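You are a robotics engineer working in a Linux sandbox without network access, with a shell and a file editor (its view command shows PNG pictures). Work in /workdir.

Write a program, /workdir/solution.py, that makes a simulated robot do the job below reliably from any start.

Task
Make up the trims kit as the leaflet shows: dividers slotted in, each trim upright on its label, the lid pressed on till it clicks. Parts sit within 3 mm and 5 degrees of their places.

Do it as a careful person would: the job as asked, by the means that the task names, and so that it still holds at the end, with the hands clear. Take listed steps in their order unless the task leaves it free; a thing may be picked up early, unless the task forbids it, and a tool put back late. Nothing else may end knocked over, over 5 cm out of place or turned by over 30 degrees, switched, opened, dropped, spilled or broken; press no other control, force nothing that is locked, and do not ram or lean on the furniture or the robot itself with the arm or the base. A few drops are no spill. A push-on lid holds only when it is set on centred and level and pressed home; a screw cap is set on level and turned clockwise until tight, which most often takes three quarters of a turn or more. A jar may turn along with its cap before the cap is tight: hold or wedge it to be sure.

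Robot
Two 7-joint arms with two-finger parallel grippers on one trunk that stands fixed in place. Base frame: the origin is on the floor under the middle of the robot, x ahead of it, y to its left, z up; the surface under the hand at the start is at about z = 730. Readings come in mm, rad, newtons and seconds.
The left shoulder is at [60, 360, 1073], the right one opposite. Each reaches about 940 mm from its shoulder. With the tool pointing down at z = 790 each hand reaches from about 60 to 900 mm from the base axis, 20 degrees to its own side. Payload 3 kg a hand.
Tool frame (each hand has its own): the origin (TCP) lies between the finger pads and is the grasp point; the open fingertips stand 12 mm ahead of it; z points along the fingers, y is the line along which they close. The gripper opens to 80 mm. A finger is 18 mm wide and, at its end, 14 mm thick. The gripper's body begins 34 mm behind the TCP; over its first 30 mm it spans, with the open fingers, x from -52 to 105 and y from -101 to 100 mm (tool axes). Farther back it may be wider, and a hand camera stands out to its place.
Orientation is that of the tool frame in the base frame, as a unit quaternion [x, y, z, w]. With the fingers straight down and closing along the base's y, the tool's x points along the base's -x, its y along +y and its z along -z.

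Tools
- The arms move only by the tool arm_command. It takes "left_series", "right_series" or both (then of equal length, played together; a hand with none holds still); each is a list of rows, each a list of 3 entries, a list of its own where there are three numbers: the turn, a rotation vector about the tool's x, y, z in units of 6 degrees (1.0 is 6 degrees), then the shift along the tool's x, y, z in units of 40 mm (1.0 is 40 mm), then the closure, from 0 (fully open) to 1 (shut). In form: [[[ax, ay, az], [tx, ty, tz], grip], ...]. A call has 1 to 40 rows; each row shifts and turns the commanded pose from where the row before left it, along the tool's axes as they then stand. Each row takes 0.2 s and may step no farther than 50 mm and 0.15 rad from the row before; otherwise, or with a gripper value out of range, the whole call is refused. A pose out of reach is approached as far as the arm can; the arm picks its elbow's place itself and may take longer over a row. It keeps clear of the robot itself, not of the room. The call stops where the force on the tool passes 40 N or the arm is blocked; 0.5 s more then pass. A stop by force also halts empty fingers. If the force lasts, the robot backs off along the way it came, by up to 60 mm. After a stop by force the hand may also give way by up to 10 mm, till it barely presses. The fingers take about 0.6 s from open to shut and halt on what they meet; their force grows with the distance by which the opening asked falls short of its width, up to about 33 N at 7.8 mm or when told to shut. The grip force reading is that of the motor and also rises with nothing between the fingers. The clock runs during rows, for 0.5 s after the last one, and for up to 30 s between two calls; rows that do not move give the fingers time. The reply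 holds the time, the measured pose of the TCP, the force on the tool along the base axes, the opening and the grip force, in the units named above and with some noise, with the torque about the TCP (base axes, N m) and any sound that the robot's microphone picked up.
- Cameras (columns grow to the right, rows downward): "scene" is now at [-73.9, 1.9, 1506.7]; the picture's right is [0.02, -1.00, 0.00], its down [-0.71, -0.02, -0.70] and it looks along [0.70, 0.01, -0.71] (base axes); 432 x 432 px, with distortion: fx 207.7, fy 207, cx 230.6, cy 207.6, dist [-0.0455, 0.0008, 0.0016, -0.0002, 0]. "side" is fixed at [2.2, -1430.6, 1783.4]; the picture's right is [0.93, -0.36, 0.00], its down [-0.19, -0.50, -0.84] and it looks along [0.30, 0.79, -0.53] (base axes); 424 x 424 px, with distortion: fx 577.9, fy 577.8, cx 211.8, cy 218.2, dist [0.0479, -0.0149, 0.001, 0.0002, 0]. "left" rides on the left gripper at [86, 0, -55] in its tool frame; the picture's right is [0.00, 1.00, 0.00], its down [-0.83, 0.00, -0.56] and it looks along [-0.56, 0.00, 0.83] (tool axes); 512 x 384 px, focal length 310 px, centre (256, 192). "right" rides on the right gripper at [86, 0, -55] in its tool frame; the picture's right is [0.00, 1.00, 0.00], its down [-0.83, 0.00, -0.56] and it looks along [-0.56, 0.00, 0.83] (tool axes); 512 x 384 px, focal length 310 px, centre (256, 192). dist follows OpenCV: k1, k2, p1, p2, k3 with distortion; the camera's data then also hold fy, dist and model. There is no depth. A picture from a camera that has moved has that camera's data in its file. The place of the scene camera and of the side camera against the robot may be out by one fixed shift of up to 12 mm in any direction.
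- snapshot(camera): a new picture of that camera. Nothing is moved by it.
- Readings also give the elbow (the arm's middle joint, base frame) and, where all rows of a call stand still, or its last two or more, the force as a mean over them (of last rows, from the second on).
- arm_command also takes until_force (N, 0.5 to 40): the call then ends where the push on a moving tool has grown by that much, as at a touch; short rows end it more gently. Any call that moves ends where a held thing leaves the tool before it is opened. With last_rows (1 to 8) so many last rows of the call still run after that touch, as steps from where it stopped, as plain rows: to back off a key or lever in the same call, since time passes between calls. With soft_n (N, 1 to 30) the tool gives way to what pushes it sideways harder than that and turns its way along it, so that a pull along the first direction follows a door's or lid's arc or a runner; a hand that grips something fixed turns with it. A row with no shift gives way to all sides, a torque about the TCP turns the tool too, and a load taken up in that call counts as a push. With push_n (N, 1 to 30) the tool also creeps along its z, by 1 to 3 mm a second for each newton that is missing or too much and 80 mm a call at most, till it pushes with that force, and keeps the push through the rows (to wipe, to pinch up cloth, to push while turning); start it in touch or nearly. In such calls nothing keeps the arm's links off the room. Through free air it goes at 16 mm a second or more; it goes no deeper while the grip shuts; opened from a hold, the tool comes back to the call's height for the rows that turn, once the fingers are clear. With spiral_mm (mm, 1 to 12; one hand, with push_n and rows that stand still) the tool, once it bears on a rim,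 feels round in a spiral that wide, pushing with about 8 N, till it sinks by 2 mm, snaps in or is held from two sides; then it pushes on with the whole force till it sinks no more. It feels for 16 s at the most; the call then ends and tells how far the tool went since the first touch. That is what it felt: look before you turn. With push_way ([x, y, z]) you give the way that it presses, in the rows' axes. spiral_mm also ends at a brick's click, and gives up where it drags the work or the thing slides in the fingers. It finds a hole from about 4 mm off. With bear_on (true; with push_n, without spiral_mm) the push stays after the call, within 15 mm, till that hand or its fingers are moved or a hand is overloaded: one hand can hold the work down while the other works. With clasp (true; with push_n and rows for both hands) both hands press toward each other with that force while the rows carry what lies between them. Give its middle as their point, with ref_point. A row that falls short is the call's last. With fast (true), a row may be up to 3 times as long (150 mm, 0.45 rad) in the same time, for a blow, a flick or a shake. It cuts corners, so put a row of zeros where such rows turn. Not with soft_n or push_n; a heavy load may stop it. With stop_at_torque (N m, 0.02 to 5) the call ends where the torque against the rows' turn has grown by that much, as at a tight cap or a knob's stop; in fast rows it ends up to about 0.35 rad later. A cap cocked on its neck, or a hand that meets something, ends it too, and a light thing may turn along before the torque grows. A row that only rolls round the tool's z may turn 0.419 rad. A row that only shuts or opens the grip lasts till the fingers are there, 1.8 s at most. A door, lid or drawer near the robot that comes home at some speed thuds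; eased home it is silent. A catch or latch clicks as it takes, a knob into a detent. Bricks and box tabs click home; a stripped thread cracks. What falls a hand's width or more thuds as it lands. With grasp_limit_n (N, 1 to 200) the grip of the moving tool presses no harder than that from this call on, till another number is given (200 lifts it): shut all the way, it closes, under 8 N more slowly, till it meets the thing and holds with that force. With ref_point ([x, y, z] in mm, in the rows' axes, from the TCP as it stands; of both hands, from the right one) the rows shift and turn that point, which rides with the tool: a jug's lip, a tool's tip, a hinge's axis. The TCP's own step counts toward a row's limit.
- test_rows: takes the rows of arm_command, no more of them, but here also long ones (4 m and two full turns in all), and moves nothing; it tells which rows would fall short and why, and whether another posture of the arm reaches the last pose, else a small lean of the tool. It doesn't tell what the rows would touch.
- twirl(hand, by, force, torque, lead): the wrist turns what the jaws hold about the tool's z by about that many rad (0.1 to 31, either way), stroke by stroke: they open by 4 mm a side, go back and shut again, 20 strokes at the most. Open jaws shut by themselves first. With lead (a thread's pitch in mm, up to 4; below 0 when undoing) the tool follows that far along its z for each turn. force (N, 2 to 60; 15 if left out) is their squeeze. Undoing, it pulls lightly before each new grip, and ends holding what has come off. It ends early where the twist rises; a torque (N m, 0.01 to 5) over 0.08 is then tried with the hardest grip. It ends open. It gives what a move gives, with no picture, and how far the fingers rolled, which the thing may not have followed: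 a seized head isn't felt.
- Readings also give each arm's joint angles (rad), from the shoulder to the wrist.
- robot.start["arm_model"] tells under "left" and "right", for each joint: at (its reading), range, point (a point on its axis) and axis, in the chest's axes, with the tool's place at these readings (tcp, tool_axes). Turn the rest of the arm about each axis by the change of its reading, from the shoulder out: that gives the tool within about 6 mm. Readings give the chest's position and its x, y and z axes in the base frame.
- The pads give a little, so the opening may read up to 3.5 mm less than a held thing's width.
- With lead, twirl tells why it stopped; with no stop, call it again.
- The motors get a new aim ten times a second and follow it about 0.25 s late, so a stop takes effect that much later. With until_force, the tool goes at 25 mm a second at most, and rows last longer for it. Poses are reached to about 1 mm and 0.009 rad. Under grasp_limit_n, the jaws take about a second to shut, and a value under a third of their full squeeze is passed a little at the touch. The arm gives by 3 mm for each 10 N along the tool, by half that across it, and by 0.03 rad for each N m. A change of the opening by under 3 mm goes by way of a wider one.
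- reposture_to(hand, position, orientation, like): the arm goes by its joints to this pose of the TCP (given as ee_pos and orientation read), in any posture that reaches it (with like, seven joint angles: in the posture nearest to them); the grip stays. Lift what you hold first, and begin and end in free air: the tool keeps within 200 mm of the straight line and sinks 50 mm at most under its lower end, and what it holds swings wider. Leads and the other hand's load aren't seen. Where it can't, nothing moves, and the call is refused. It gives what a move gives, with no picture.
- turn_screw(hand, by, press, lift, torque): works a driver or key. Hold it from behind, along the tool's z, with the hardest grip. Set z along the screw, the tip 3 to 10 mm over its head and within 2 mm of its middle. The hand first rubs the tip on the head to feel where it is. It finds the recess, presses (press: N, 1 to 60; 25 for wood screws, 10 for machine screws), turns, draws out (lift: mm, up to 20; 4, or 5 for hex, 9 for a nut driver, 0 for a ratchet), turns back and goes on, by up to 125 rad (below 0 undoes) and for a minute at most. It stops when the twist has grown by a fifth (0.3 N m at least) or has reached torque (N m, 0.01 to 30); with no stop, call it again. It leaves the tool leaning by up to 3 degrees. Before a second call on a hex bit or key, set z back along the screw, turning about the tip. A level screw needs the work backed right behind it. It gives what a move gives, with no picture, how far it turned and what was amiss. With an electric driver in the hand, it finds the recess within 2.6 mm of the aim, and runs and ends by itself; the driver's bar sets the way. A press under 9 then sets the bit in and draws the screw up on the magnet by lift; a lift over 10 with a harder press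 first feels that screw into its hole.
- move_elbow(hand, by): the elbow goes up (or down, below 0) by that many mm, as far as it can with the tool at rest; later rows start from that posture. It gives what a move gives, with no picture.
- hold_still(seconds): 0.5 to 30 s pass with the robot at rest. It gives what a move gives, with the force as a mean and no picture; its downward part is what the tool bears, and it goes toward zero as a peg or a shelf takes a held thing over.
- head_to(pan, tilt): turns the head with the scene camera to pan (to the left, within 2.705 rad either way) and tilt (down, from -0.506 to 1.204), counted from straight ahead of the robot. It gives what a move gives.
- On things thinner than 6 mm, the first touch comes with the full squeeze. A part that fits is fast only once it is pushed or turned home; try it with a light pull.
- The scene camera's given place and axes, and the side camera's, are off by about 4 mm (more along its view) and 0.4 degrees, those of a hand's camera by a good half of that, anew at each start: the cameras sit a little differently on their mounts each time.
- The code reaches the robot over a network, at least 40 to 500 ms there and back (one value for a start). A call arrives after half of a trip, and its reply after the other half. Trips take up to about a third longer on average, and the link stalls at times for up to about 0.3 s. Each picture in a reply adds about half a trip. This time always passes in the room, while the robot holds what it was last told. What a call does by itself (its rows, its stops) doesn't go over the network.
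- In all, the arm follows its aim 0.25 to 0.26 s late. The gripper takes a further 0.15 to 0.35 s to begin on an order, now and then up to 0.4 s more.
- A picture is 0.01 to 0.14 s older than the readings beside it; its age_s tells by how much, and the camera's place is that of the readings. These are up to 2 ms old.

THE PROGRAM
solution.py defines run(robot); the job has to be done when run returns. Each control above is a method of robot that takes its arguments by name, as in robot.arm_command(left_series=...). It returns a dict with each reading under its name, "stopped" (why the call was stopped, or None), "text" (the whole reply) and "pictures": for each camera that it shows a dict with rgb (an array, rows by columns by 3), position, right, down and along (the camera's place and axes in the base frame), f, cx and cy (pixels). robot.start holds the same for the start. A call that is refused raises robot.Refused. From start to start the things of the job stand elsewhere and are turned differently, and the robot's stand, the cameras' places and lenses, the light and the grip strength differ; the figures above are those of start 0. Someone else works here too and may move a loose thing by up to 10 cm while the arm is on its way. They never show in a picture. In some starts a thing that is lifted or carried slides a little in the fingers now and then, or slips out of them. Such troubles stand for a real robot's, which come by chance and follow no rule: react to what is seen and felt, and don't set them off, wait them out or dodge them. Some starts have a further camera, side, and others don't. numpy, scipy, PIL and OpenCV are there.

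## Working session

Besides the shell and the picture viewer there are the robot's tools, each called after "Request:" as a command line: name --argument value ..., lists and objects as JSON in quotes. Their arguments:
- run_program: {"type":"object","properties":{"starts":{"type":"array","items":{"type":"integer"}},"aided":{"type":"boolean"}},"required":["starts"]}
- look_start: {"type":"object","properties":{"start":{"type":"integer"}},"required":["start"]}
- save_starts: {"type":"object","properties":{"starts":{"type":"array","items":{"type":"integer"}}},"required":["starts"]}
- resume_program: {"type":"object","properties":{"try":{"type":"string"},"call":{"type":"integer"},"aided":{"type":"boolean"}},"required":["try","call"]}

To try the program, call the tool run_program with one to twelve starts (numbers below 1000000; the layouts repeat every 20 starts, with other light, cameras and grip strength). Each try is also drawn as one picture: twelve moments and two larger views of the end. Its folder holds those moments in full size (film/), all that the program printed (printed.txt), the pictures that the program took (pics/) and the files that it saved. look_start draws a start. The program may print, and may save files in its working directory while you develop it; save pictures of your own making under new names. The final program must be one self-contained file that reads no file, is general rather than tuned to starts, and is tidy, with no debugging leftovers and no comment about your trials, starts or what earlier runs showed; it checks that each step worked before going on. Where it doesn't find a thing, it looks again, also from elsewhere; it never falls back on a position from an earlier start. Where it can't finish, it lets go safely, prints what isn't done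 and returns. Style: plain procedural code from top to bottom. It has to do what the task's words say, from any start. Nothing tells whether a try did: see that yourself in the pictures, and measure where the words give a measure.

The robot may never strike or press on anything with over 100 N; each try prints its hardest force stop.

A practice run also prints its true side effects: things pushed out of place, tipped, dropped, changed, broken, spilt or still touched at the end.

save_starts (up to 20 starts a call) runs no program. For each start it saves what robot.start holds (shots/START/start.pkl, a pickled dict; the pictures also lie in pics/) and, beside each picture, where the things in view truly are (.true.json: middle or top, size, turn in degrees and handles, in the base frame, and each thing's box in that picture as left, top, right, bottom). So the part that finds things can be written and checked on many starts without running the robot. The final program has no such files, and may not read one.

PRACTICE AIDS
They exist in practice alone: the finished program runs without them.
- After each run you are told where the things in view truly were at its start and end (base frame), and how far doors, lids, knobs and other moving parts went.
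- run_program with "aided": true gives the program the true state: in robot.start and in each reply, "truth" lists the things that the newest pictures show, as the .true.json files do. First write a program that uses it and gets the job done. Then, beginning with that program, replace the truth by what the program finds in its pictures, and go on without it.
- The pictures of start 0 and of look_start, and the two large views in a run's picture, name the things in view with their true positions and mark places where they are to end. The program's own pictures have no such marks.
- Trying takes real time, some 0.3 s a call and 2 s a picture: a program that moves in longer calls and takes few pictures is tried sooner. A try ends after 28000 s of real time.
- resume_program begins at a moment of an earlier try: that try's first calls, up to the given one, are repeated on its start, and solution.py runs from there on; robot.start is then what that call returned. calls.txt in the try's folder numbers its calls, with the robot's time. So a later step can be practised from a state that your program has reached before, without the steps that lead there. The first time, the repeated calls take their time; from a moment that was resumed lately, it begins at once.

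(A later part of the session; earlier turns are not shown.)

Request:
run_program --starts '[0,6]' --aided true

```text
start 0: the program ran to its end; ended at 444 s after 220 calls; force stops 0; side effects: none; picture: runs/031_start0/film.png
truly, at the start (base frame, mm): trims case middle [682.0, 23.0, 756.0], turned -103.0 degrees; long divider middle [558.0, -305.0, 758.0], turned -90.0 degrees; short divider middle [591.0, -245.0, 758.0], turned -90.0 degrees; short divider middle [621.0, -365.0, 758.0], turned -90.0 degrees; short divider middle [651.0, -245.0, 758.0], turned -90.0 degrees; small white spool middle [692.0, 528.0, 749.0], turned -12.0 degrees; small red spool middle [424.0, 357.0, 749.0], turned 51.0 degrees; small blue spool middle [527.0, 153.0, 749.0], turned -122.0 degrees; needle tube middle [796.0, 424.0, 757.0], turned -8.0 degrees; elastic roll middle [588.0, 302.0, 753.0], turned 144.0 degrees; size label roll middle [611.0, 240.0, 753.0], turned -127.0 degrees; orange button pot middle [457.0, 45.0, 748.0], turned -124.0 degrees; press stud tin middle [465.0, 183.0, 744.0], turned -36.0 degrees; trims case lid middle [751.0, -305.0, 752.0], turned -90.0 degrees; small pink spool middle [578.0, 359.0, 757.0], turned -90.0 degrees; trims kit parts board middle [683.0, -305.0, 740.0], turned -90.0 degrees
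truly, at the end (base frame, mm): trims case middle [680.0, 24.0, 756.0], turned -102.0 degrees; long divider middle [680.0, 24.0, 756.0], turned -102.0 degrees; short divider middle [692.0, 84.0, 756.0], turned -13.0 degrees; short divider middle [665.0, -136.0, 736.0], turned -19.0 degrees; short divider middle [653.0, -245.0, 758.0], turned -90.0 degrees; small white spool middle [692.0, 528.0, 749.0], turned -12.0 degrees; small red spool middle [424.0, 357.0, 749.0], turned 51.0 degrees; small blue spool middle [527.0, 153.0, 749.0], turned -122.0 degrees; needle tube middle [796.0, 424.0, 757.0], turned -8.0 degrees; elastic roll middle [588.0, 302.0, 753.0], turned 144.0 degrees; size label roll middle [611.0, 240.0, 753.0], turned -127.0 degrees; orange button pot middle [457.0, 45.0, 748.0], turned -124.0 degrees; press stud tin middle [465.0, 183.0, 744.0], turned -36.0 degrees; trims case lid middle [751.0, -305.0, 752.0], turned -90.0 degrees; small pink spool middle [578.0, 359.0, 757.0], turned -90.0 degrees; purple button pot middle [653.0, 427.0, 756.0], turned -90.0 degrees
the long divider slipped out of the fingers; trying again
the short divider slipped out of the fingers; trying again
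the short divider slipped out of the fingers; trying again
no hand can get at the short divider; trying again
no hand can get at the short divider; trying again
no hand can get at the short divider; trying again
no hand can get at the short divider; trying again
no hand can get at the short divider; trying again

start 6: the program ran to its end; ended at 504 s after 247 calls; force stops 0; side effects: none; picture: runs/031_start6/film.png
truly, at the start (base frame, mm): trims case middle [428.0, -88.0, 756.0], turned -10.0 degrees; long divider middle [558.0, -405.0, 758.0], turned -90.0 degrees; short divider middle [591.0, -345.0, 758.0], turned -90.0 degrees; short divider middle [621.0, -465.0, 758.0], turned -90.0 degrees; short divider middle [651.0, -345.0, 758.0], turned -90.0 degrees; small white spool middle [450.0, 228.0, 749.0], turned 79.0 degrees; small red spool middle [601.0, 422.0, 749.0], turned 109.0 degrees; small blue spool middle [421.0, 124.0, 749.0], turned 103.0 degrees; needle tube middle [481.0, 33.0, 749.0], turned 2.0 degrees; elastic roll middle [526.0, 285.0, 750.0], turned -20.0 degrees; size label roll middle [821.0, 195.0, 753.0], turned -67.0 degrees; orange button pot middle [733.0, 375.0, 752.0], turned 86.0 degrees; press stud tin middle [764.0, 104.0, 752.0], turned 135.0 degrees; trims case lid middle [817.0, -437.0, 752.0], turned -20.0 degrees; purple button pot middle [653.0, 327.0, 756.0], turned -90.0 degrees; small pink spool middle [578.0, 259.0, 757.0], turned -90.0 degrees
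truly, at the end (base frame, mm): trims case middle [425.0, -88.0, 756.0], turned -10.0 degrees; long divider middle [425.0, -88.0, 756.0], turned 170.0 degrees; short divider middle [365.0, -77.0, 756.0], turned -100.0 degrees; short divider middle [425.0, -87.0, 756.0], turned 80.0 degrees; short divider middle [485.0, -99.0, 756.0], turned -100.0 degrees; small white spool middle [450.0, 228.0, 749.0], turned 79.0 degrees; small red spool middle [601.0, 422.0, 749.0], turned 109.0 degrees; small blue spool middle [421.0, 124.0, 749.0], turned 103.0 degrees; needle tube middle [481.0, 33.0, 749.0], turned 2.0 degrees; elastic roll middle [526.0, 285.0, 750.0], turned -20.0 degrees; size label roll middle [821.0, 195.0, 753.0], turned -67.0 degrees; orange button pot middle [733.0, 375.0, 752.0], turned 86.0 degrees; press stud tin middle [764.0, 104.0, 752.0], turned 135.0 degrees; trims case lid middle [816.0, -437.0, 752.0], turned -20.0 degrees; trims kit parts board middle [682.0, -405.0, 740.0], turned -90.0 degrees; purple button pot middle [653.0, 327.0, 756.0], turned -90.0 degrees
the long divider slipped out of the fingers; trying again
the short divider slipped out of the fingers; trying again
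the short divider slipped out of the fingers; trying again
the short divider slipped out of the fingers; trying again
```

```bash
cd /workdir; for s in 0 6; do echo == $s; awk '$1>=72' runs/031_start$s/log.txt | grep -vE "see case|inhand|fingertips|SLOT_DIV|stop " | cut -c1-210; done
```

```text
== 0
   95   see long divider [19] True [ 557.9 -304.6  758. ] tilt 0 yaw 90.0 ['e0.82 t0.65 s0.50'] ERR [-0.1  0.4  0. ] tilt 0 yaw -90.0
   95   plan 4 ('right', array([ 557.9, -304.6,  773. ]), 'lean 0 gap 17 cost 1', '', '', '')
  104   held long divider  2.3 [ 0.1  0.  14.7] pitch 0.2
  110   EMULATED SLIP row 8 of 17 [643.2 -77.  834.4]
  112  PRINT the long divider slipped out of the fingers; trying again
  112   RETRIEVE long divider cpu 47 wall 156
  125    dropped [20, 21, 22] 120 (array([ 637.8, -139.5,  772.1]), 'e0.86 t0.67 s1.59 tilt 90', 'ERR [-0.2  0.5  0.1] tilt 90 yaw -104.0')
  125    plan 496 ('right', array([652.2, -78.6, 804.3]), 'lean 16 gap 54 cost 71', '', 'endwise', 'onward')
  149    held long divider ENDWISE 39.2 [68.6 -0.   6.7] pitch 145.3
  149    HAND_OVER long divider cpu 54 wall 195
  155     JOINTS right [-0.742, 0.836, 1.223, 2.499, -0.346, 0.044, -2.559] short [-1.2 -0.2 -0.1]
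  168     let go [470.5  -4.7 904.5] gap 39.1 -> 60.0 [0.2, 0.3, 0.5]
  178     JOINTS right [-2.571, 0.545, 2.115, 2.66, -0.609, 0.885, 0.03] short [ 0.5 -1.5 -2.5]
  178     REPOSTURE right [-0.459, -0.309, 0.044, 2.691, 0.014, 0.763, -0.426] None
  198   let go [678.1   8.4 769. ] gap 2.5 -> 12.0 [-0.1, -0.7, 0.6]
  206   plan 4 ('right', array([ 591.2, -258.7,  773. ]), 'lean 0 gap 17 cost 1', '', '', '')
  211   see short divider [24] True [ 590.5 -245.2  758. ] tilt 0 yaw 90.1 ['e0.68 t0.71 s0.59'] ERR [-0.5 -0.2  0. ] tilt 0 yaw -90.0
  211   plan 4 ('right', array([ 590.5, -258.7,  773. ]), 'lean 0 gap 17 cost 1', '', '', '')
  221   held short divider  2.1 [-13.1   0.   14.7] pitch -0.2
  228   EMULATED SLIP row 12 of 18 [701.7  61.4 832.9]
  229  PRINT the short divider slipped out of the fingers; trying again
  229   RETRIEVE short divider cpu 55 wall 268
  244    dropped [25, 26, 27] 120 (array([675.2,  40.6, 772.8]), 'e0.83 t0.55 s1.75 tilt 77', 'ERR [ 0.2 -0.4  0.8] tilt 77 yaw -43.0')
  244    plan 360 ('right', array([701.8,  11.4, 809.4]), 'lean 32 gap 54 cost 76', '', 'endwise', 'onward')
  265    held short divider ENDWISE 38.7 [51. -0.  7.] pitch 149.1
  265    HAND_OVER short divider cpu 61 wall 299
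  269     JOINTS right [-0.576, 0.878, 1.115, 2.131, -0.005, 0.286, 0.25] short [-1.1  1.4  0.8]
  281     let go [590.2  -3.7 905.8] gap 38.9 -> 60.0 [0.4, -0.9, -0.5]
  289     JOINTS right [-2.513, 0.613, 2.063, 2.653, -0.679, 0.93, 0.086] short [-0.1  0.2  0.4]
  289     REPOSTURE right [-0.459, -0.311, 0.042, 2.693, 0.021, 0.763, -0.438] None
  307   let go [663.7  90.  770.4] gap 2.8 -> 12.0 [0.1, 0.2, 1.1]
  314   plan 4 ('right', array([ 621.5, -378.6,  773. ]), 'lean 0 gap 17 cost 1', '', '', '')
  320   see short divider [29] True [ 621.1 -365.4  758. ] tilt 0 yaw 90.1 ['e0.67 t0.71 s0.59'] ERR [ 0.1 -0.4  0. ] tilt 0 yaw -90.0
  320   plan 4 ('right', array([ 621.2, -378.9,  773. ]), 'lean 0 gap 17 cost 1', '', '', '')
  329   held short divider  2.5 [-14.   -0.   15.1] pitch 0.4
  337   EMULATED SLIP row 11 of 19 [682.1 -57.5 830.7]
  338  PRINT the short divider slipped out of the fingers; trying again
  338   RETRIEVE short divider cpu 61 wall 363
  342    JOINTS right [0.012, 0.284, 0.257, 2.044, -0.101, 0.824, -0.817] short [-1.   3.2  4. ]
  353    dropped [30, 31, 32] 120 (array([ 665. , -135.8,  736.2]), 'e1.13 t0.69 s1.80 tilt 95', 'ERR [0.  0.2 0.2] tilt 96 yaw -19.0')
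  353    plan 248 None
  353  PRINT no hand can get at the short divider; trying again
  353   RETRIEVE short divider cpu 67 wall 380
  373    dropped [33, 34, 35] 120 (array([ 665. , -135.6,  736.2]), 'e1.14 t0.70 s1.81 tilt 95', 'ERR [-0.   0.4  0.2] tilt 96 yaw -19.0')
  373    plan 248 None
  373  PRINT no hand can get at the short divider; trying again
  373   RETRIEVE short divider cpu 73 wall 399
  393    dropped [36, 37, 38] 120 (array([ 665.2, -135.6,  735.9]), 'e1.14 t0.70 s1.80 tilt 95', 'ERR [ 0.2  0.4 -0.1] tilt 96 yaw -19.0')
  393    plan 248 None
  393  PRINT no hand can get at the short divider; trying again
  393   RETRIEVE short divider cpu 78 wall 418
  414    dropped [39, 40, 41] 120 (array([ 664.8, -135.7,  736.1]), 'e1.15 t0.70 s1.81 tilt 95', 'ERR [-0.2  0.3  0.1] tilt 96 yaw -19.0')
  414    plan 248 None
  414  PRINT no hand can get at the short divider; trying again
  414   RETRIEVE short divider cpu 83 wall 438
  433    dropped [42, 43, 44] 120 (array([ 664.9, -135.6,  736.4]), 'e1.15 t0.70 s1.83 tilt 95', 'ERR [-0.1  0.4  0.4] tilt 96 yaw -19.0')
  433    plan 248 None
  433  PRINT no hand can get at the short divider; trying again
  433  FAILED 2
  442  REPOSTURE right [-0.454, -0.309, 0.037, 2.691, 0.014, 0.761, -0.426] None
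  444  RESULT BAD [(507.2, 0, 'needle tube'), (428.5, 0, 'red spool'), (423.5, 0, 'white spool')] tilt 96
== 6
  100   see long divider [19] True [ 558.  -405.2  758. ] tilt 0 yaw 89.9 ['e0.85 t0.62 s0.51'] ERR [-0.  -0.2  0. ] tilt 0 yaw -90.0
  100   plan 4 ('right', array([ 558. , -405.2,  773. ]), 'lean 0 gap 11 cost 7', '', '', '')
  110   held long divider  2.5 [ 0.8 -0.  14.8] pitch -0.1
  116   EMULATED SLIP row 9 of 21 [ 498.9 -262.5  836.9]
  118  PRINT the long divider slipped out of the fingers; trying again
  118   RETRIEVE long divider cpu 44 wall 157
  133    dropped [20, 21, 22] 120 (array([ 486.6, -322.4,  732. ]), 'e1.15 t0.67 s1.86 tilt 91', 'ERR [-0.4 -0.4  1. ] tilt 90 yaw -84.0')
  133    plan 496 ('right', array([ 492.8, -391.1,  745.9]), 'lean 1 gap 54 cost 66', '', 'endwise', 'onward')
  157    held long divider ENDWISE 39.1 [69.6  0.  10.7] pitch 75.0
  157    HAND_OVER long divider cpu 51 wall 194
  168     JOINTS right [-0.583, 0.506, 1.246, 2.421, 1.021, 0.232, -3.592] short [-0.9 -0.2  0.6]
  183     let go [469.5  -8.1 908.6] gap 39.1 -> 60.0 [-0.7, 0.2, -0.4]
  193     JOINTS right [-2.553, 0.557, 2.103, 2.649, -0.618, 0.895, 0.037] short [ 2.7 -2.   0.5]
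  193     REPOSTURE right [-0.464, -0.309, 0.049, 2.691, 0.023, 0.761, -0.433] None
  213   let go [440.4 -90.1 771.1] gap 2.1 -> 12.0 [0.0, 0.4, 0.2]
  221   JOINTS left [0.047, -0.328, -0.485, 2.684, -0.208, 0.763, -0.267] short [ 2.3  0.6 -3.5]
  221   plan 4 ('right', array([ 590.8, -358.8,  773. ]), 'lean 0 gap 17 cost 1', '', '', '')
  227   see short divider [24] True [ 590.3 -345.6  758. ] tilt 0 yaw 89.8 ['e0.66 t0.63 s0.59'] ERR [ 0.3 -0.6  0. ] tilt 0 yaw -90.0
  227   plan 4 ('right', array([ 590.3, -359.1,  773. ]), 'lean 0 gap 17 cost 1', '', '', '')
  238   held short divider  2.0 [-13.7   0.   14.6] pitch -0.0
  244   EMULATED SLIP row 9 of 21 [ 489.9 -239.9  835.5]
  246  PRINT the short divider slipped out of the fingers; trying again
  246   RETRIEVE short divider cpu 52 wall 273
  260    dropped [25, 26, 27] 120 (array([ 515.5, -240.6,  750.4]), 'e0.83 t0.51 s2.06 tilt 0', 'ERR [ 0.5 -0.6  0.4] tilt 0 yaw -93.0')
  260    plan 784 ('right', array([ 516.2, -227.2,  765.5]), 'lean 0 gap 17 cost 20', 'direct', '', '')
  282    held short divider  2.3 [13.9 -0.  15.5] pitch 0.1
  298   let go [367.6 -65.1 772.1] gap 2.3 -> 12.0 [1.0, 0.7, -0.5]
  302   plan 4 ('right', array([ 620.9, -478.8,  773. ]), 'lean 0 gap 17 cost 1', '', '', '')
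  308   see short divider [29] True [ 620.2 -465.5  758. ] tilt 0 yaw 89.9 ['e0.65 t0.68 s0.67'] ERR [ 0.2 -0.5  0. ] tilt 0 yaw -90.0
  308   plan 4 ('right', array([ 620.1, -479. ,  773. ]), 'lean 0 gap 17 cost 1', '', '', '')
  318   held short divider  2.3 [-12.7   0.   14.6] pitch 0.1
  326   EMULATED SLIP row 12 of 20 [ 457.3 -166.8  835.4]
  327  PRINT the short divider slipped out of the fingers; trying again
  327   RETRIEVE short divider cpu 58 wall 343
  342    dropped [30, 31, 32] 120 (array([ 460.9, -213.4,  760.1]), 'e1.08 t0.64 s1.82 tilt 90', 'ERR [-0.1  0.6  0.1] tilt 90 yaw -99.0')
  342    plan 248 ('right', array([ 452.9, -265.7,  750. ]), 'lean 26 gap 54 cost 74', '', 'endwise', 'onward')
  366    held short divider ENDWISE 38.6 [-52.6  -0.    8.2] pitch -2.9
  366    HAND_OVER short divider cpu 63 wall 375
  385     let go [486.7  -7.  907.1] gap 38.6 -> 60.0 [0.1, -0.2, 0.0]
  392     JOINTS right [-0.253, -0.33, -0.171, 2.7, -0.087, 0.768, -0.347] short [-3.   1.3  2.5]
  409   let go [ 420.8 -113.4  771.6] gap 2.0 -> 12.0 [-0.6, -0.1, -0.5]
  417   REPOSTURE left [-0.457, -0.311, 0.04, 2.697, 0.017, 0.75, -0.428] None
  420   plan 4 ('right', array([ 650.8, -358.8,  773. ]), 'lean 0 gap 17 cost 1', '', '', '')
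  425   see short divider [34] True [ 650.2 -345.3  758. ] tilt 0 yaw 90.0 ['e0.72 t0.63 s0.59'] ERR [ 0.2 -0.3  0. ] tilt 0 yaw -90.0
  425   plan 4 ('right', array([ 650.2, -358.8,  773. ]), 'lean 0 gap 17 cost 1', '', '', '')
  436   held short divider  2.4 [-13.7   0.   14.9] pitch -0.2
  444   EMULATED SLIP row 13 of 16 [ 482.5 -112.2  829. ]
  445  PRINT the short divider slipped out of the fingers; trying again
  445   RETRIEVE short divider cpu 64 wall 435
  460    dropped [35, 36, 37] 120 (array([ 484.5, -102.1,  779.9]), 'e0.76 t0.33 s1.88 tilt 21', 'ERR [-0.5 -0.1 -0.1] tilt 21 yaw -104.0')
  460    plan 784 ('right', array([ 479.8, -120.2,  803.3]), 'lean 21 gap 17 cost 32', 'direct', '', '')
  482    held short divider  2.4 [-25.9   0.   15. ] pitch -0.2
  496   let go [ 480.5 -123.5  771.3] gap 2.4 -> 12.0 [0.6, 0.8, 0.6]
  504  RESULT BAD [(576.1, 19, 'orange button pot'), (532.2, 0, 'size label roll'), (525.4, 0, 'case lid')] tilt 19
```

```bash
cd /workdir && ls && wc -l src/*.py && cat build.sh && ls runs | tail -5
```

```text
__pycache__
build.sh
dev
mont.py
pics
runs
shots
solution.py
src
start0
tools_list.py
v
  166 src/1_motion.py
  160 src/2_vision.py
  356 src/3_models.py
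  298 src/4_room.py
  206 src/5_handling.py
  505 src/6_job.py
   95 src/z_dev.py
 1786 total
#!/bin/sh
cd /workdir
if [ "$1" = final ]; then cat src/[1-9]_*.py > solution.py
elif [ -n "$1" ]; then cat src/[1-9]_*.py src/z_dev.py dev/harness.py "$1" > solution.py
else cat src/[1-9]_*.py src/z_dev.py > solution.py; fi
python3 -m py_compile solution.py && wc -l solution.py
030_start7
030_start8
030_start9
031_start0
031_start6
```

```bash
cd /workdir && cat src/1_motion.py src/2_vision.py
```

```text
"""Make up the trims kit: slot the dividers in, stand each trim on its label and press the lid on."""
from contextlib import suppress
from types import SimpleNamespace

import cv2
import numpy as np
from scipy.optimize import least_squares
from scipy.spatial.transform import Rotation

cv2.setNumThreads(1)

# Lengths are in mm. A pose is a place and a 3 x 3 rotation, in the base frame unless said otherwise.
X, Y, Z = np.eye(3)
CHANCE = np.random.default_rng(0)
TABLE = 730.0
HANDS = ("left", "right")
SIDE = {"left": 1, "right": -1}
TIP = 12.5
DOWN = np.diag([-1.0, 1.0, -1.0])
PARKED = {hand: np.array([420.0, 520.0 * SIDE[hand], 970.0]) for hand in HANDS}
PARKED_JOINTS = [-0.42, -0.3, 0.0, 2.6, 0.0, 0.85, -0.42]
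CAMERA_PLACE = np.array([86.0, 0.0, -55.0])
CAMERA_AXES = np.array([[0, 1, 0], [-0.8262, 0, -0.5634], [-0.5634, 0, 0.8262]])


class Mishap(Exception):
    """A step went wrong; it may be tried again."""


# ---------------------------------------------------------------- moving the arms

def rotation(vector):
    return Rotation.from_rotvec(vector).as_matrix()


def rotvec(R):
    return Rotation.from_matrix(R).as_rotvec()


def turned(axis, degrees):
    return rotation(np.multiply.outer(np.radians(degrees), axis))


def degrees_between(R, other):
    return np.degrees(np.arccos(np.clip(((R * other).sum(axis=(-2, -1)) - 1) / 2, -1, 1)))


def attitude(yaw, lean=(0.0, 0.0)):
    """The tool pointing down, turned about the vertical and then leant about a level axis; in radians."""
    return rotation([lean[0], lean[1], 0]) @ rotation(yaw * Z) @ DOWN


def yaw_and_lean(R):
    up = -R[..., 2]
    lean = np.cross(Z, up) / np.sinc(np.arccos(up[..., 2:].clip(-1, 1)) / np.pi)
    flat = rotation(-lean) @ R @ DOWN
    return np.arctan2(flat[..., 1, 0], flat[..., 0, 0]), lean[..., :2]


def shoulder(hand):
    return np.array([60.0, 360.0 * SIDE[hand], 1073.0])


def easy_yaw(hand, p):
    """The yaw that leaves the wrist in the middle of its travel."""
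    out = p - shoulder(hand)
    return np.arctan2(out[..., 1], out[..., 0]) - SIDE[hand] * np.pi / 4


def twist(hand, p, R):
    return (yaw_and_lean(R)[0] - easy_yaw(hand, p) + np.pi) % (2 * np.pi) - np.pi


def within_reach(hand, p, R, spare=0.0):
    back = shoulder(hand) - p + 207 * R[..., 2]
    along = (back * R[..., 2]).sum(axis=-1)
    stretch = np.hypot(np.sqrt((back ** 2).sum(axis=-1) - along ** 2) - 88, along)
    return (stretch < 706 - spare) & (stretch > 240) & (np.abs(twist(hand, p, R)) < np.radians(146))


def tool(job, hand):
    return np.array(job.reply[hand + "_ee_pos"], float), Rotation.from_quat(job.reply[hand + "_orientation"]).as_matrix()


def gap_of(job, hand):
    return job.reply[hand + "_finger_gap"]


def line(hand, start, goal, step=35.0, turn=0.135):
    """Poses along a straight line, easing in and out, that turn the wrist the way that it has room to go."""
    (yaw0, lean0), (yaw1, lean1) = ((easy_yaw(hand, p) + twist(hand, p, R), yaw_and_lean(R)[1]) for p, R in (start, goal))
    shift = goal[0] - start[0]
    count = int(max(np.linalg.norm(shift) / step, np.hypot(yaw1 - yaw0, 1.1 * np.linalg.norm(lean1 - lean0)) / turn)) + 1
    shares = np.r_[0.4, np.ones(count), 0.5, 0.15] if count > 2 else np.ones(count)
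    return [(start[0] + s * shift, attitude(yaw0 + s * (yaw1 - yaw0), lean0 + s * (lean1 - lean0)))
            for s in np.cumsum(shares) / shares.sum()]


def rows_for(job, hand, poses):
    return [[(np.degrees(rotvec(R0.T @ R1)) / 6).tolist(), (R0.T @ (p1 - p0) / 40).tolist(), job.grip[hand]]
            for (p0, R0), (p1, R1) in zip([tool(job, hand)] + poses, poses)]


def play(job, paths, **options):
    """Run each hand along its poses. False if the options' feeling for a touch ended the move."""
    series = {hand: rows_for(job, hand, poses) for hand, poses in paths.items()}
    count = max(len(rows) for rows in series.values())
    for hand, rows in series.items():
        rows += [[[0, 0, 0], [0, 0, 0], job.grip[hand]]] * (count - len(rows))
    for first in range(0, count, 40):
        job.reply = job.robot.arm_command(**{hand + "_series": rows[first:first + 40] for hand, rows in series.items()}, **options)
        job.clicked |= any(word in job.reply["text"].partition("heard")[2] for word in ("snap", "click"))
        check_load(job)
        if job.reply["stopped"] and options:
            return False
        if job.reply["stopped"]:
            raise Mishap(job.reply["stopped"])
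    return True


def check_load(job):
    """Notice when the fingers have lost what they held; it is then looked for a little way back along the carry."""
    load = job.load
    if load and gap_of(job, load.hand) < 0.5 * load.width:
        job.load = None
        here = tool(job, load.hand)[0]
        back = (load.plan.p - here)[:2]
        load.thing.p = np.r_[here[:2] + back * 80 / max(80, np.linalg.norm(back)), TABLE + load.thing.half[2]]
        load.thing.lost = True
        with suppress(Mishap):
            set_gap(job, load.hand, load.width)
        raise Mishap(f"the {load.thing.name} slipped out of the fingers")


def glide(job, hand, p, R, step=25.0, **options):
    return play(job, {hand: line(hand, tool(job, hand), (p, R), step)}, **options)


def shift(job, hand, by, step=20.0, **options):
    p, R = tool(job, hand)
    return glide(job, hand, p + by, R, step, **options)


def steer(job, hand, p, R, **options):
    """Go to a near pose and take out what the arm is then still off by."""
    for _ in range(4):
        here = tool(job, hand)
        if np.linalg.norm(p - here[0]) < 0.45 and degrees_between(R, here[1]) < 0.25:
            break
        if not glide(job, hand, p, R, 5.0 if options else 15.0, **options):
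            return False
    return True


def set_gap(job, hand, gap):
    grip = float(np.clip(1 - gap / 80, 0, 1))
    if grip != job.grip[hand]:
        job.grip[hand] = grip
        play(job, {hand: [tool(job, hand)]})


def arm_can(job, hand, poses):
    """Ask the robot whether the hand can go through these poses from where it is."""
    take_turn(job, hand)
    path = [step for a, b in zip([tool(job, hand)] + poses, poses) for step in line(hand, a, b, 400.0, 1.2)]
    return "fall short" not in job.robot.test_rows(**{hand + "_series": rows_for(job, hand, path)})["text"]


# ---------------------------------------------------------------- matching models to pictures

# Tones in log units: brightness against the picture, how far that may stray, red over green, blue over yellow.
TONES = {
    "wood": (0.0, 0.8, 0.14, -0.31), "board": (0.1, 0.8, 0.17, -0.43), "cream": (0.5, 0.5, 0.05, -0.2),
    "white": (0.5, 0.55, 0.015, -0.05), "grey": (0.1, 0.7, 0.005, -0.01), "case": (-0.1, 0.8, -0.05, 0.1),
    "black": (-0.75, 0.5, 0.005, -0.01), "green": (-0.2, 0.7, -0.75, -0.15), "blue": (-0.2, 0.7, -0.17, 0.78),
    "red": (-0.2, 0.7, 1.1, -0.42), "pink": (0.2, 0.7, 0.58, -0.05), "purple": (-0.1, 0.7, 0.33, 0.46),
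    "orange": (0.0, 0.7, 0.64, -0.86), "yellow": (0.1, 0.8, 0.18, -1.14),
}
# An upright face is darker than a level one and takes colour from the table.
SIDE_SHADE = np.float32([-0.58, 0.045, -0.1])


def edge(start, end, faces=(Z, Z), pitch=6.0):
    """Marks along a straight edge: place, direction and the normals of the two faces that meet there."""
    start, end = np.array(start, float), np.array(end, float)
    length = np.linalg.norm(end - start)
    count = max(2, round(length / pitch))
    return [(start + (i + 0.5) / count * (end - start), (end - start) / length, *faces) for i in range(count)]


def outline(x0, x1, y0, y1, z, top=Z, pitch=6.0):
    """The four edges of a level rectangle, seen from the side of `top` or from outside."""
    return (edge((x0, y0, z), (x1, y0, z), (top, -Y), pitch) + edge((x0, y1, z), (x1, y1, z), (top, Y), pitch)
            + edge((x0, y0, z), (x0, y1, z), (top, -X), pitch) + edge((x1, y0, z), (x1, y1, z), (top, X), pitch))


def spokes(count, start=0.0, end=360.0):
    angles = np.radians(start + (np.arange(count) + 0.5) / count * (end - start))
    return np.c_[np.cos(angles), np.sin(angles), 0 * angles]


def ring(radius, z, top, count=24, side=True):
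    return [(radius * d + z * Z, np.cross(Z, d), top, d if side else top) for d in spokes(count)]


def model(edges, spots, turned=False, most=(200, 48)):
    """Edge marks, and spots of (place, normal, tone); a turned part always shows the camera its +x side.

    It comes with a sketch of itself that has fewer marks, for quick rough matching, and that with a rougher one."""
    place, way, face_a, face_b = (np.array(column, np.float32) for column in zip(*edges))
    tones = np.array([TONES[spot[2]] for spot in spots], np.float32)
    spot_place, spot_face = (np.array([spot[i] for spot in spots], np.float32) for i in (0, 1))
    points, faces = np.r_[place, spot_place, place + way], (np.r_[face_a, spot_face], np.r_[face_b, spot_face])
    keenness = np.r_[np.full(len(place), 20), np.full(len(spots), 2.5)].astype(np.float32)[:, None]
    planes = [keenness * np.c_[face, -(face * points[:len(face)]).sum(axis=1)] for face in faces]
    sketch = most and model(thinned(edges, most[0]), thinned(spots, most[0] // 3), turned, most[1:])
    return SimpleNamespace(count=len(place), points=points, tones=tones, turned=turned, faces=faces, planes=planes, sketch=sketch)


def thinned(marks, count):
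    return [marks[i] for i in np.argsort(np.arange(len(marks)) * 0.618034 % 1)[:count]]


def tones_of(rgb):
    r, g, b = cv2.split(np.log(cv2.GaussianBlur(rgb.astype(np.float32), (0, 0), 0.8) + 6))
    return np.dstack([(r + g + b) / 3, r - g, b - (r + g) / 2])


def edge_field(rgb):
    """At each pixel, how clearly an edge runs there, as a vector at twice the angle of the edge's normal."""
    smooth = cv2.GaussianBlur(rgb.astype(np.float32), (0, 0), 0.7)
    smooth /= cv2.GaussianBlur(smooth.mean(axis=2), (0, 0), 7)[..., None] + 25
    gx, gy = (cv2.Scharr(smooth, cv2.CV_32F, *order) / 32 for order in ((1, 0), (0, 1)))
    mix = np.array([[0.58, 0.58, 0.58], [1.4, -1.4, 0.0], [-0.8, -0.8, 1.6]], np.float32)
    gx, gy = cv2.transform(gx, mix), cv2.transform(gy, mix)
    energy = cv2.GaussianBlur((gx * gx + gy * gy).sum(axis=2), (0, 0), 2.2) + 0.022 ** 2
    return np.dstack([(gx * gx - gy * gy).sum(axis=2), (2 * gx * gy).sum(axis=2)]) / (2 * energy[..., None])


def pixels(view, points):
    local = (points - view.eye) @ view.axes.T
    return view.centre + view.focal * local[..., :2] / np.maximum(local[..., 2:], 1.0)


def develop(view, wood):
    """Add the picture's tones, with the wood's as the yardstick, and its edges."""
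    tones = tones_of(view.rgb)
    tones -= np.float32([np.percentile(tones[..., 0], 60), *(wood - TONES["wood"][2:])])
    view.tones, view.field = np.dstack([tones, np.ones_like(tones[..., 0])]), edge_field(view.rgb)
    return view


def hide(view, blockers):
    """A copy of the view, ready for matching, in which convex things, given by their corners, count as unseen."""
    clear = view.tones[..., 3].copy()
    for corners in blockers:
        cv2.fillConvexPoly(clear, cv2.convexHull(pixels(view, corners).clip(-9999, 9999).astype(np.int32)), 0)
    field = view.field * clear[..., None]
    layers = [np.dstack([cv2.GaussianBlur(field, (0, 0), blur) * np.hypot(1, blur), clear]) for blur in (0.4, 1.3, 2.8, 5.5)]
    maps = dict(tones=np.dstack([view.tones[..., :3], clear]), edges=[(4096 * layer).astype(np.int16) for layer in layers])
    return SimpleNamespace(**{**vars(view), **maps})


def likeness(seen, tones):
    """From 0 to 1; a tone may vary more in how full it is than in its hue."""
    light, stray, a, b = np.moveaxis(np.asarray(tones, np.float32), -1, 0)
    full = np.hypot(a, b)
    paler = ((seen[..., 1] * a + seen[..., 2] * b) / full - full) / (0.09 + 0.25 * full)
    hue = (seen[..., 2] * a - seen[..., 1] * b) / (full * (0.06 + 0.12 * full))
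    dimness = 1 + 1.5 * np.maximum(0, -light - 0.3)
    return 1 / (1 + 0.5 * (((seen[..., 0] - light) / stray) ** 2 + (paler ** 2 + hue ** 2) / dimness ** 2)) ** 2


def match(views, shape, places, turns, blur):
    """For each of many poses: how well the model's edges and its tones agree with the views, and how much is seen."""
    sums = np.zeros((4, len(places)))
    n, marks = shape.count, len(shape.faces[0])
    for view in views:
        frames = turns
        eye = np.einsum("kij,ki->kj", frames, view.eye - places)
        if shape.turned:
            frames = frames @ rotation(np.outer(np.arctan2(eye[:, 1], eye[:, 0]), Z))
            eye = np.c_[np.hypot(eye[:, 0], eye[:, 1]), 0 * eye[:, 2], eye[:, 2]]
        eye = (np.c_[eye, np.ones(len(eye))] / np.linalg.norm(eye, axis=1)[:, None]).astype(np.float32)
        facing = np.maximum(*(eye @ plane.T for plane in shape.planes)).clip(0, 1)
        local = ((view.axes @ frames).astype(np.float32).reshape(-1, 3) @ shape.points.T).reshape(len(places), 3, -1)
        local += ((places - view.eye) @ view.axes.T).astype(np.float32)[..., None]
        scale = np.float32(view.focal) / np.maximum(local[:, 2], 1)
        u, v = (local[:, i] * scale + np.float32(view.centre[i]) for i in (0, 1))
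        du, dv = u[:, marks:] - u[:, :n], v[:, marks:] - v[:, :n]
        seen = cv2.remap(view.edges[blur], u[:, :n].copy(), v[:, :n].copy(), cv2.INTER_LINEAR)
        along = (seen[..., 0] * (dv * dv - du * du) - seen[..., 1] * (2 * du * dv)) / (du * du + dv * dv + 1e-9)
        sums[0] += (along * facing[:, :n]).sum(axis=1) / 4096
        sums[1] += (seen[..., 2] * facing[:, :n]).sum(axis=1) / 4096
        seen = cv2.remap(view.tones, u[:, n:marks].copy(), v[:, n:marks].copy(), cv2.INTER_LINEAR)
        weight = seen[..., 3] * facing[:, n:]
        upright = 1 - (frames[:, 2] @ shape.faces[0][n:].T).clip(0, 1).astype(np.float32)
        sums[2] += (likeness(seen[..., :3] - upright[..., None] * SIDE_SHADE, shape.tones) * weight).sum(axis=1)
        sums[3] += weight.sum(axis=1)
    return sums[0] / (sums[1] + 0.06 * n), sums[2] / (sums[3] + 0.1 * (marks - n)), sums[1] / n


def merit(edges, tones):
    return edges + 0.6 * tones


def polish(views, shape, pose, spread, frame=np.eye(3), blurs=(2, 2, 2, 1, 1, 1, 1, 0, 0, 0, 0, 0, 0, 0), crowd=160):
    """The best pose near `pose`, by an evolving random search; `spread` is in mm and degrees along and about `frame`."""
    free = np.flatnonzero(spread)
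    basis = np.diag(np.r_[spread[:3], np.radians(spread[3:])])[free] @ np.kron(np.eye(2), frame.T)
    mean, shape_of_search = np.zeros(len(free)), np.eye(len(free))
    rank = np.log(crowd // 8 + 0.5) - np.log(np.arange(1, crowd // 8 + 1))
    rank /= rank.sum()
    in_sight = match(views, shape, pose[0][None], pose[1][None], 0)[2][0]
    for blur in blurs:
        steps = CHANCE.multivariate_normal(0 * mean, shape_of_search, crowd)
        moves = (mean + steps) @ basis
        edges, tones, share = match(views, shape.sketch if blur else shape, pose[0] + moves[:, :3], rotation(moves[:, 3:]) @ pose[1], blur)
        worth = merit(edges, tones) * np.minimum(1, share / (0.9 * in_sight + 1e-6)) - 0.002 * ((mean + steps) ** 2).sum(axis=1)
        best = steps[np.argsort(-worth)[:len(rank)]]
        mean = mean + rank @ best
        shape_of_search = 0.25 * shape_of_search + 0.75 * (best.T * rank) @ best
    move = mean @ basis
    p, R = pose[0] + move[:3], rotation(move[3:]) @ pose[1]
    edges, tones, share = (float(value[0]) for value in match(views, shape, p[None], R[None], blurs[-1]))
    return SimpleNamespace(p=p, R=R, edges=edges, tones=tones, share=share, merit=merit(edges, tones), quality=edges * tones)
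```

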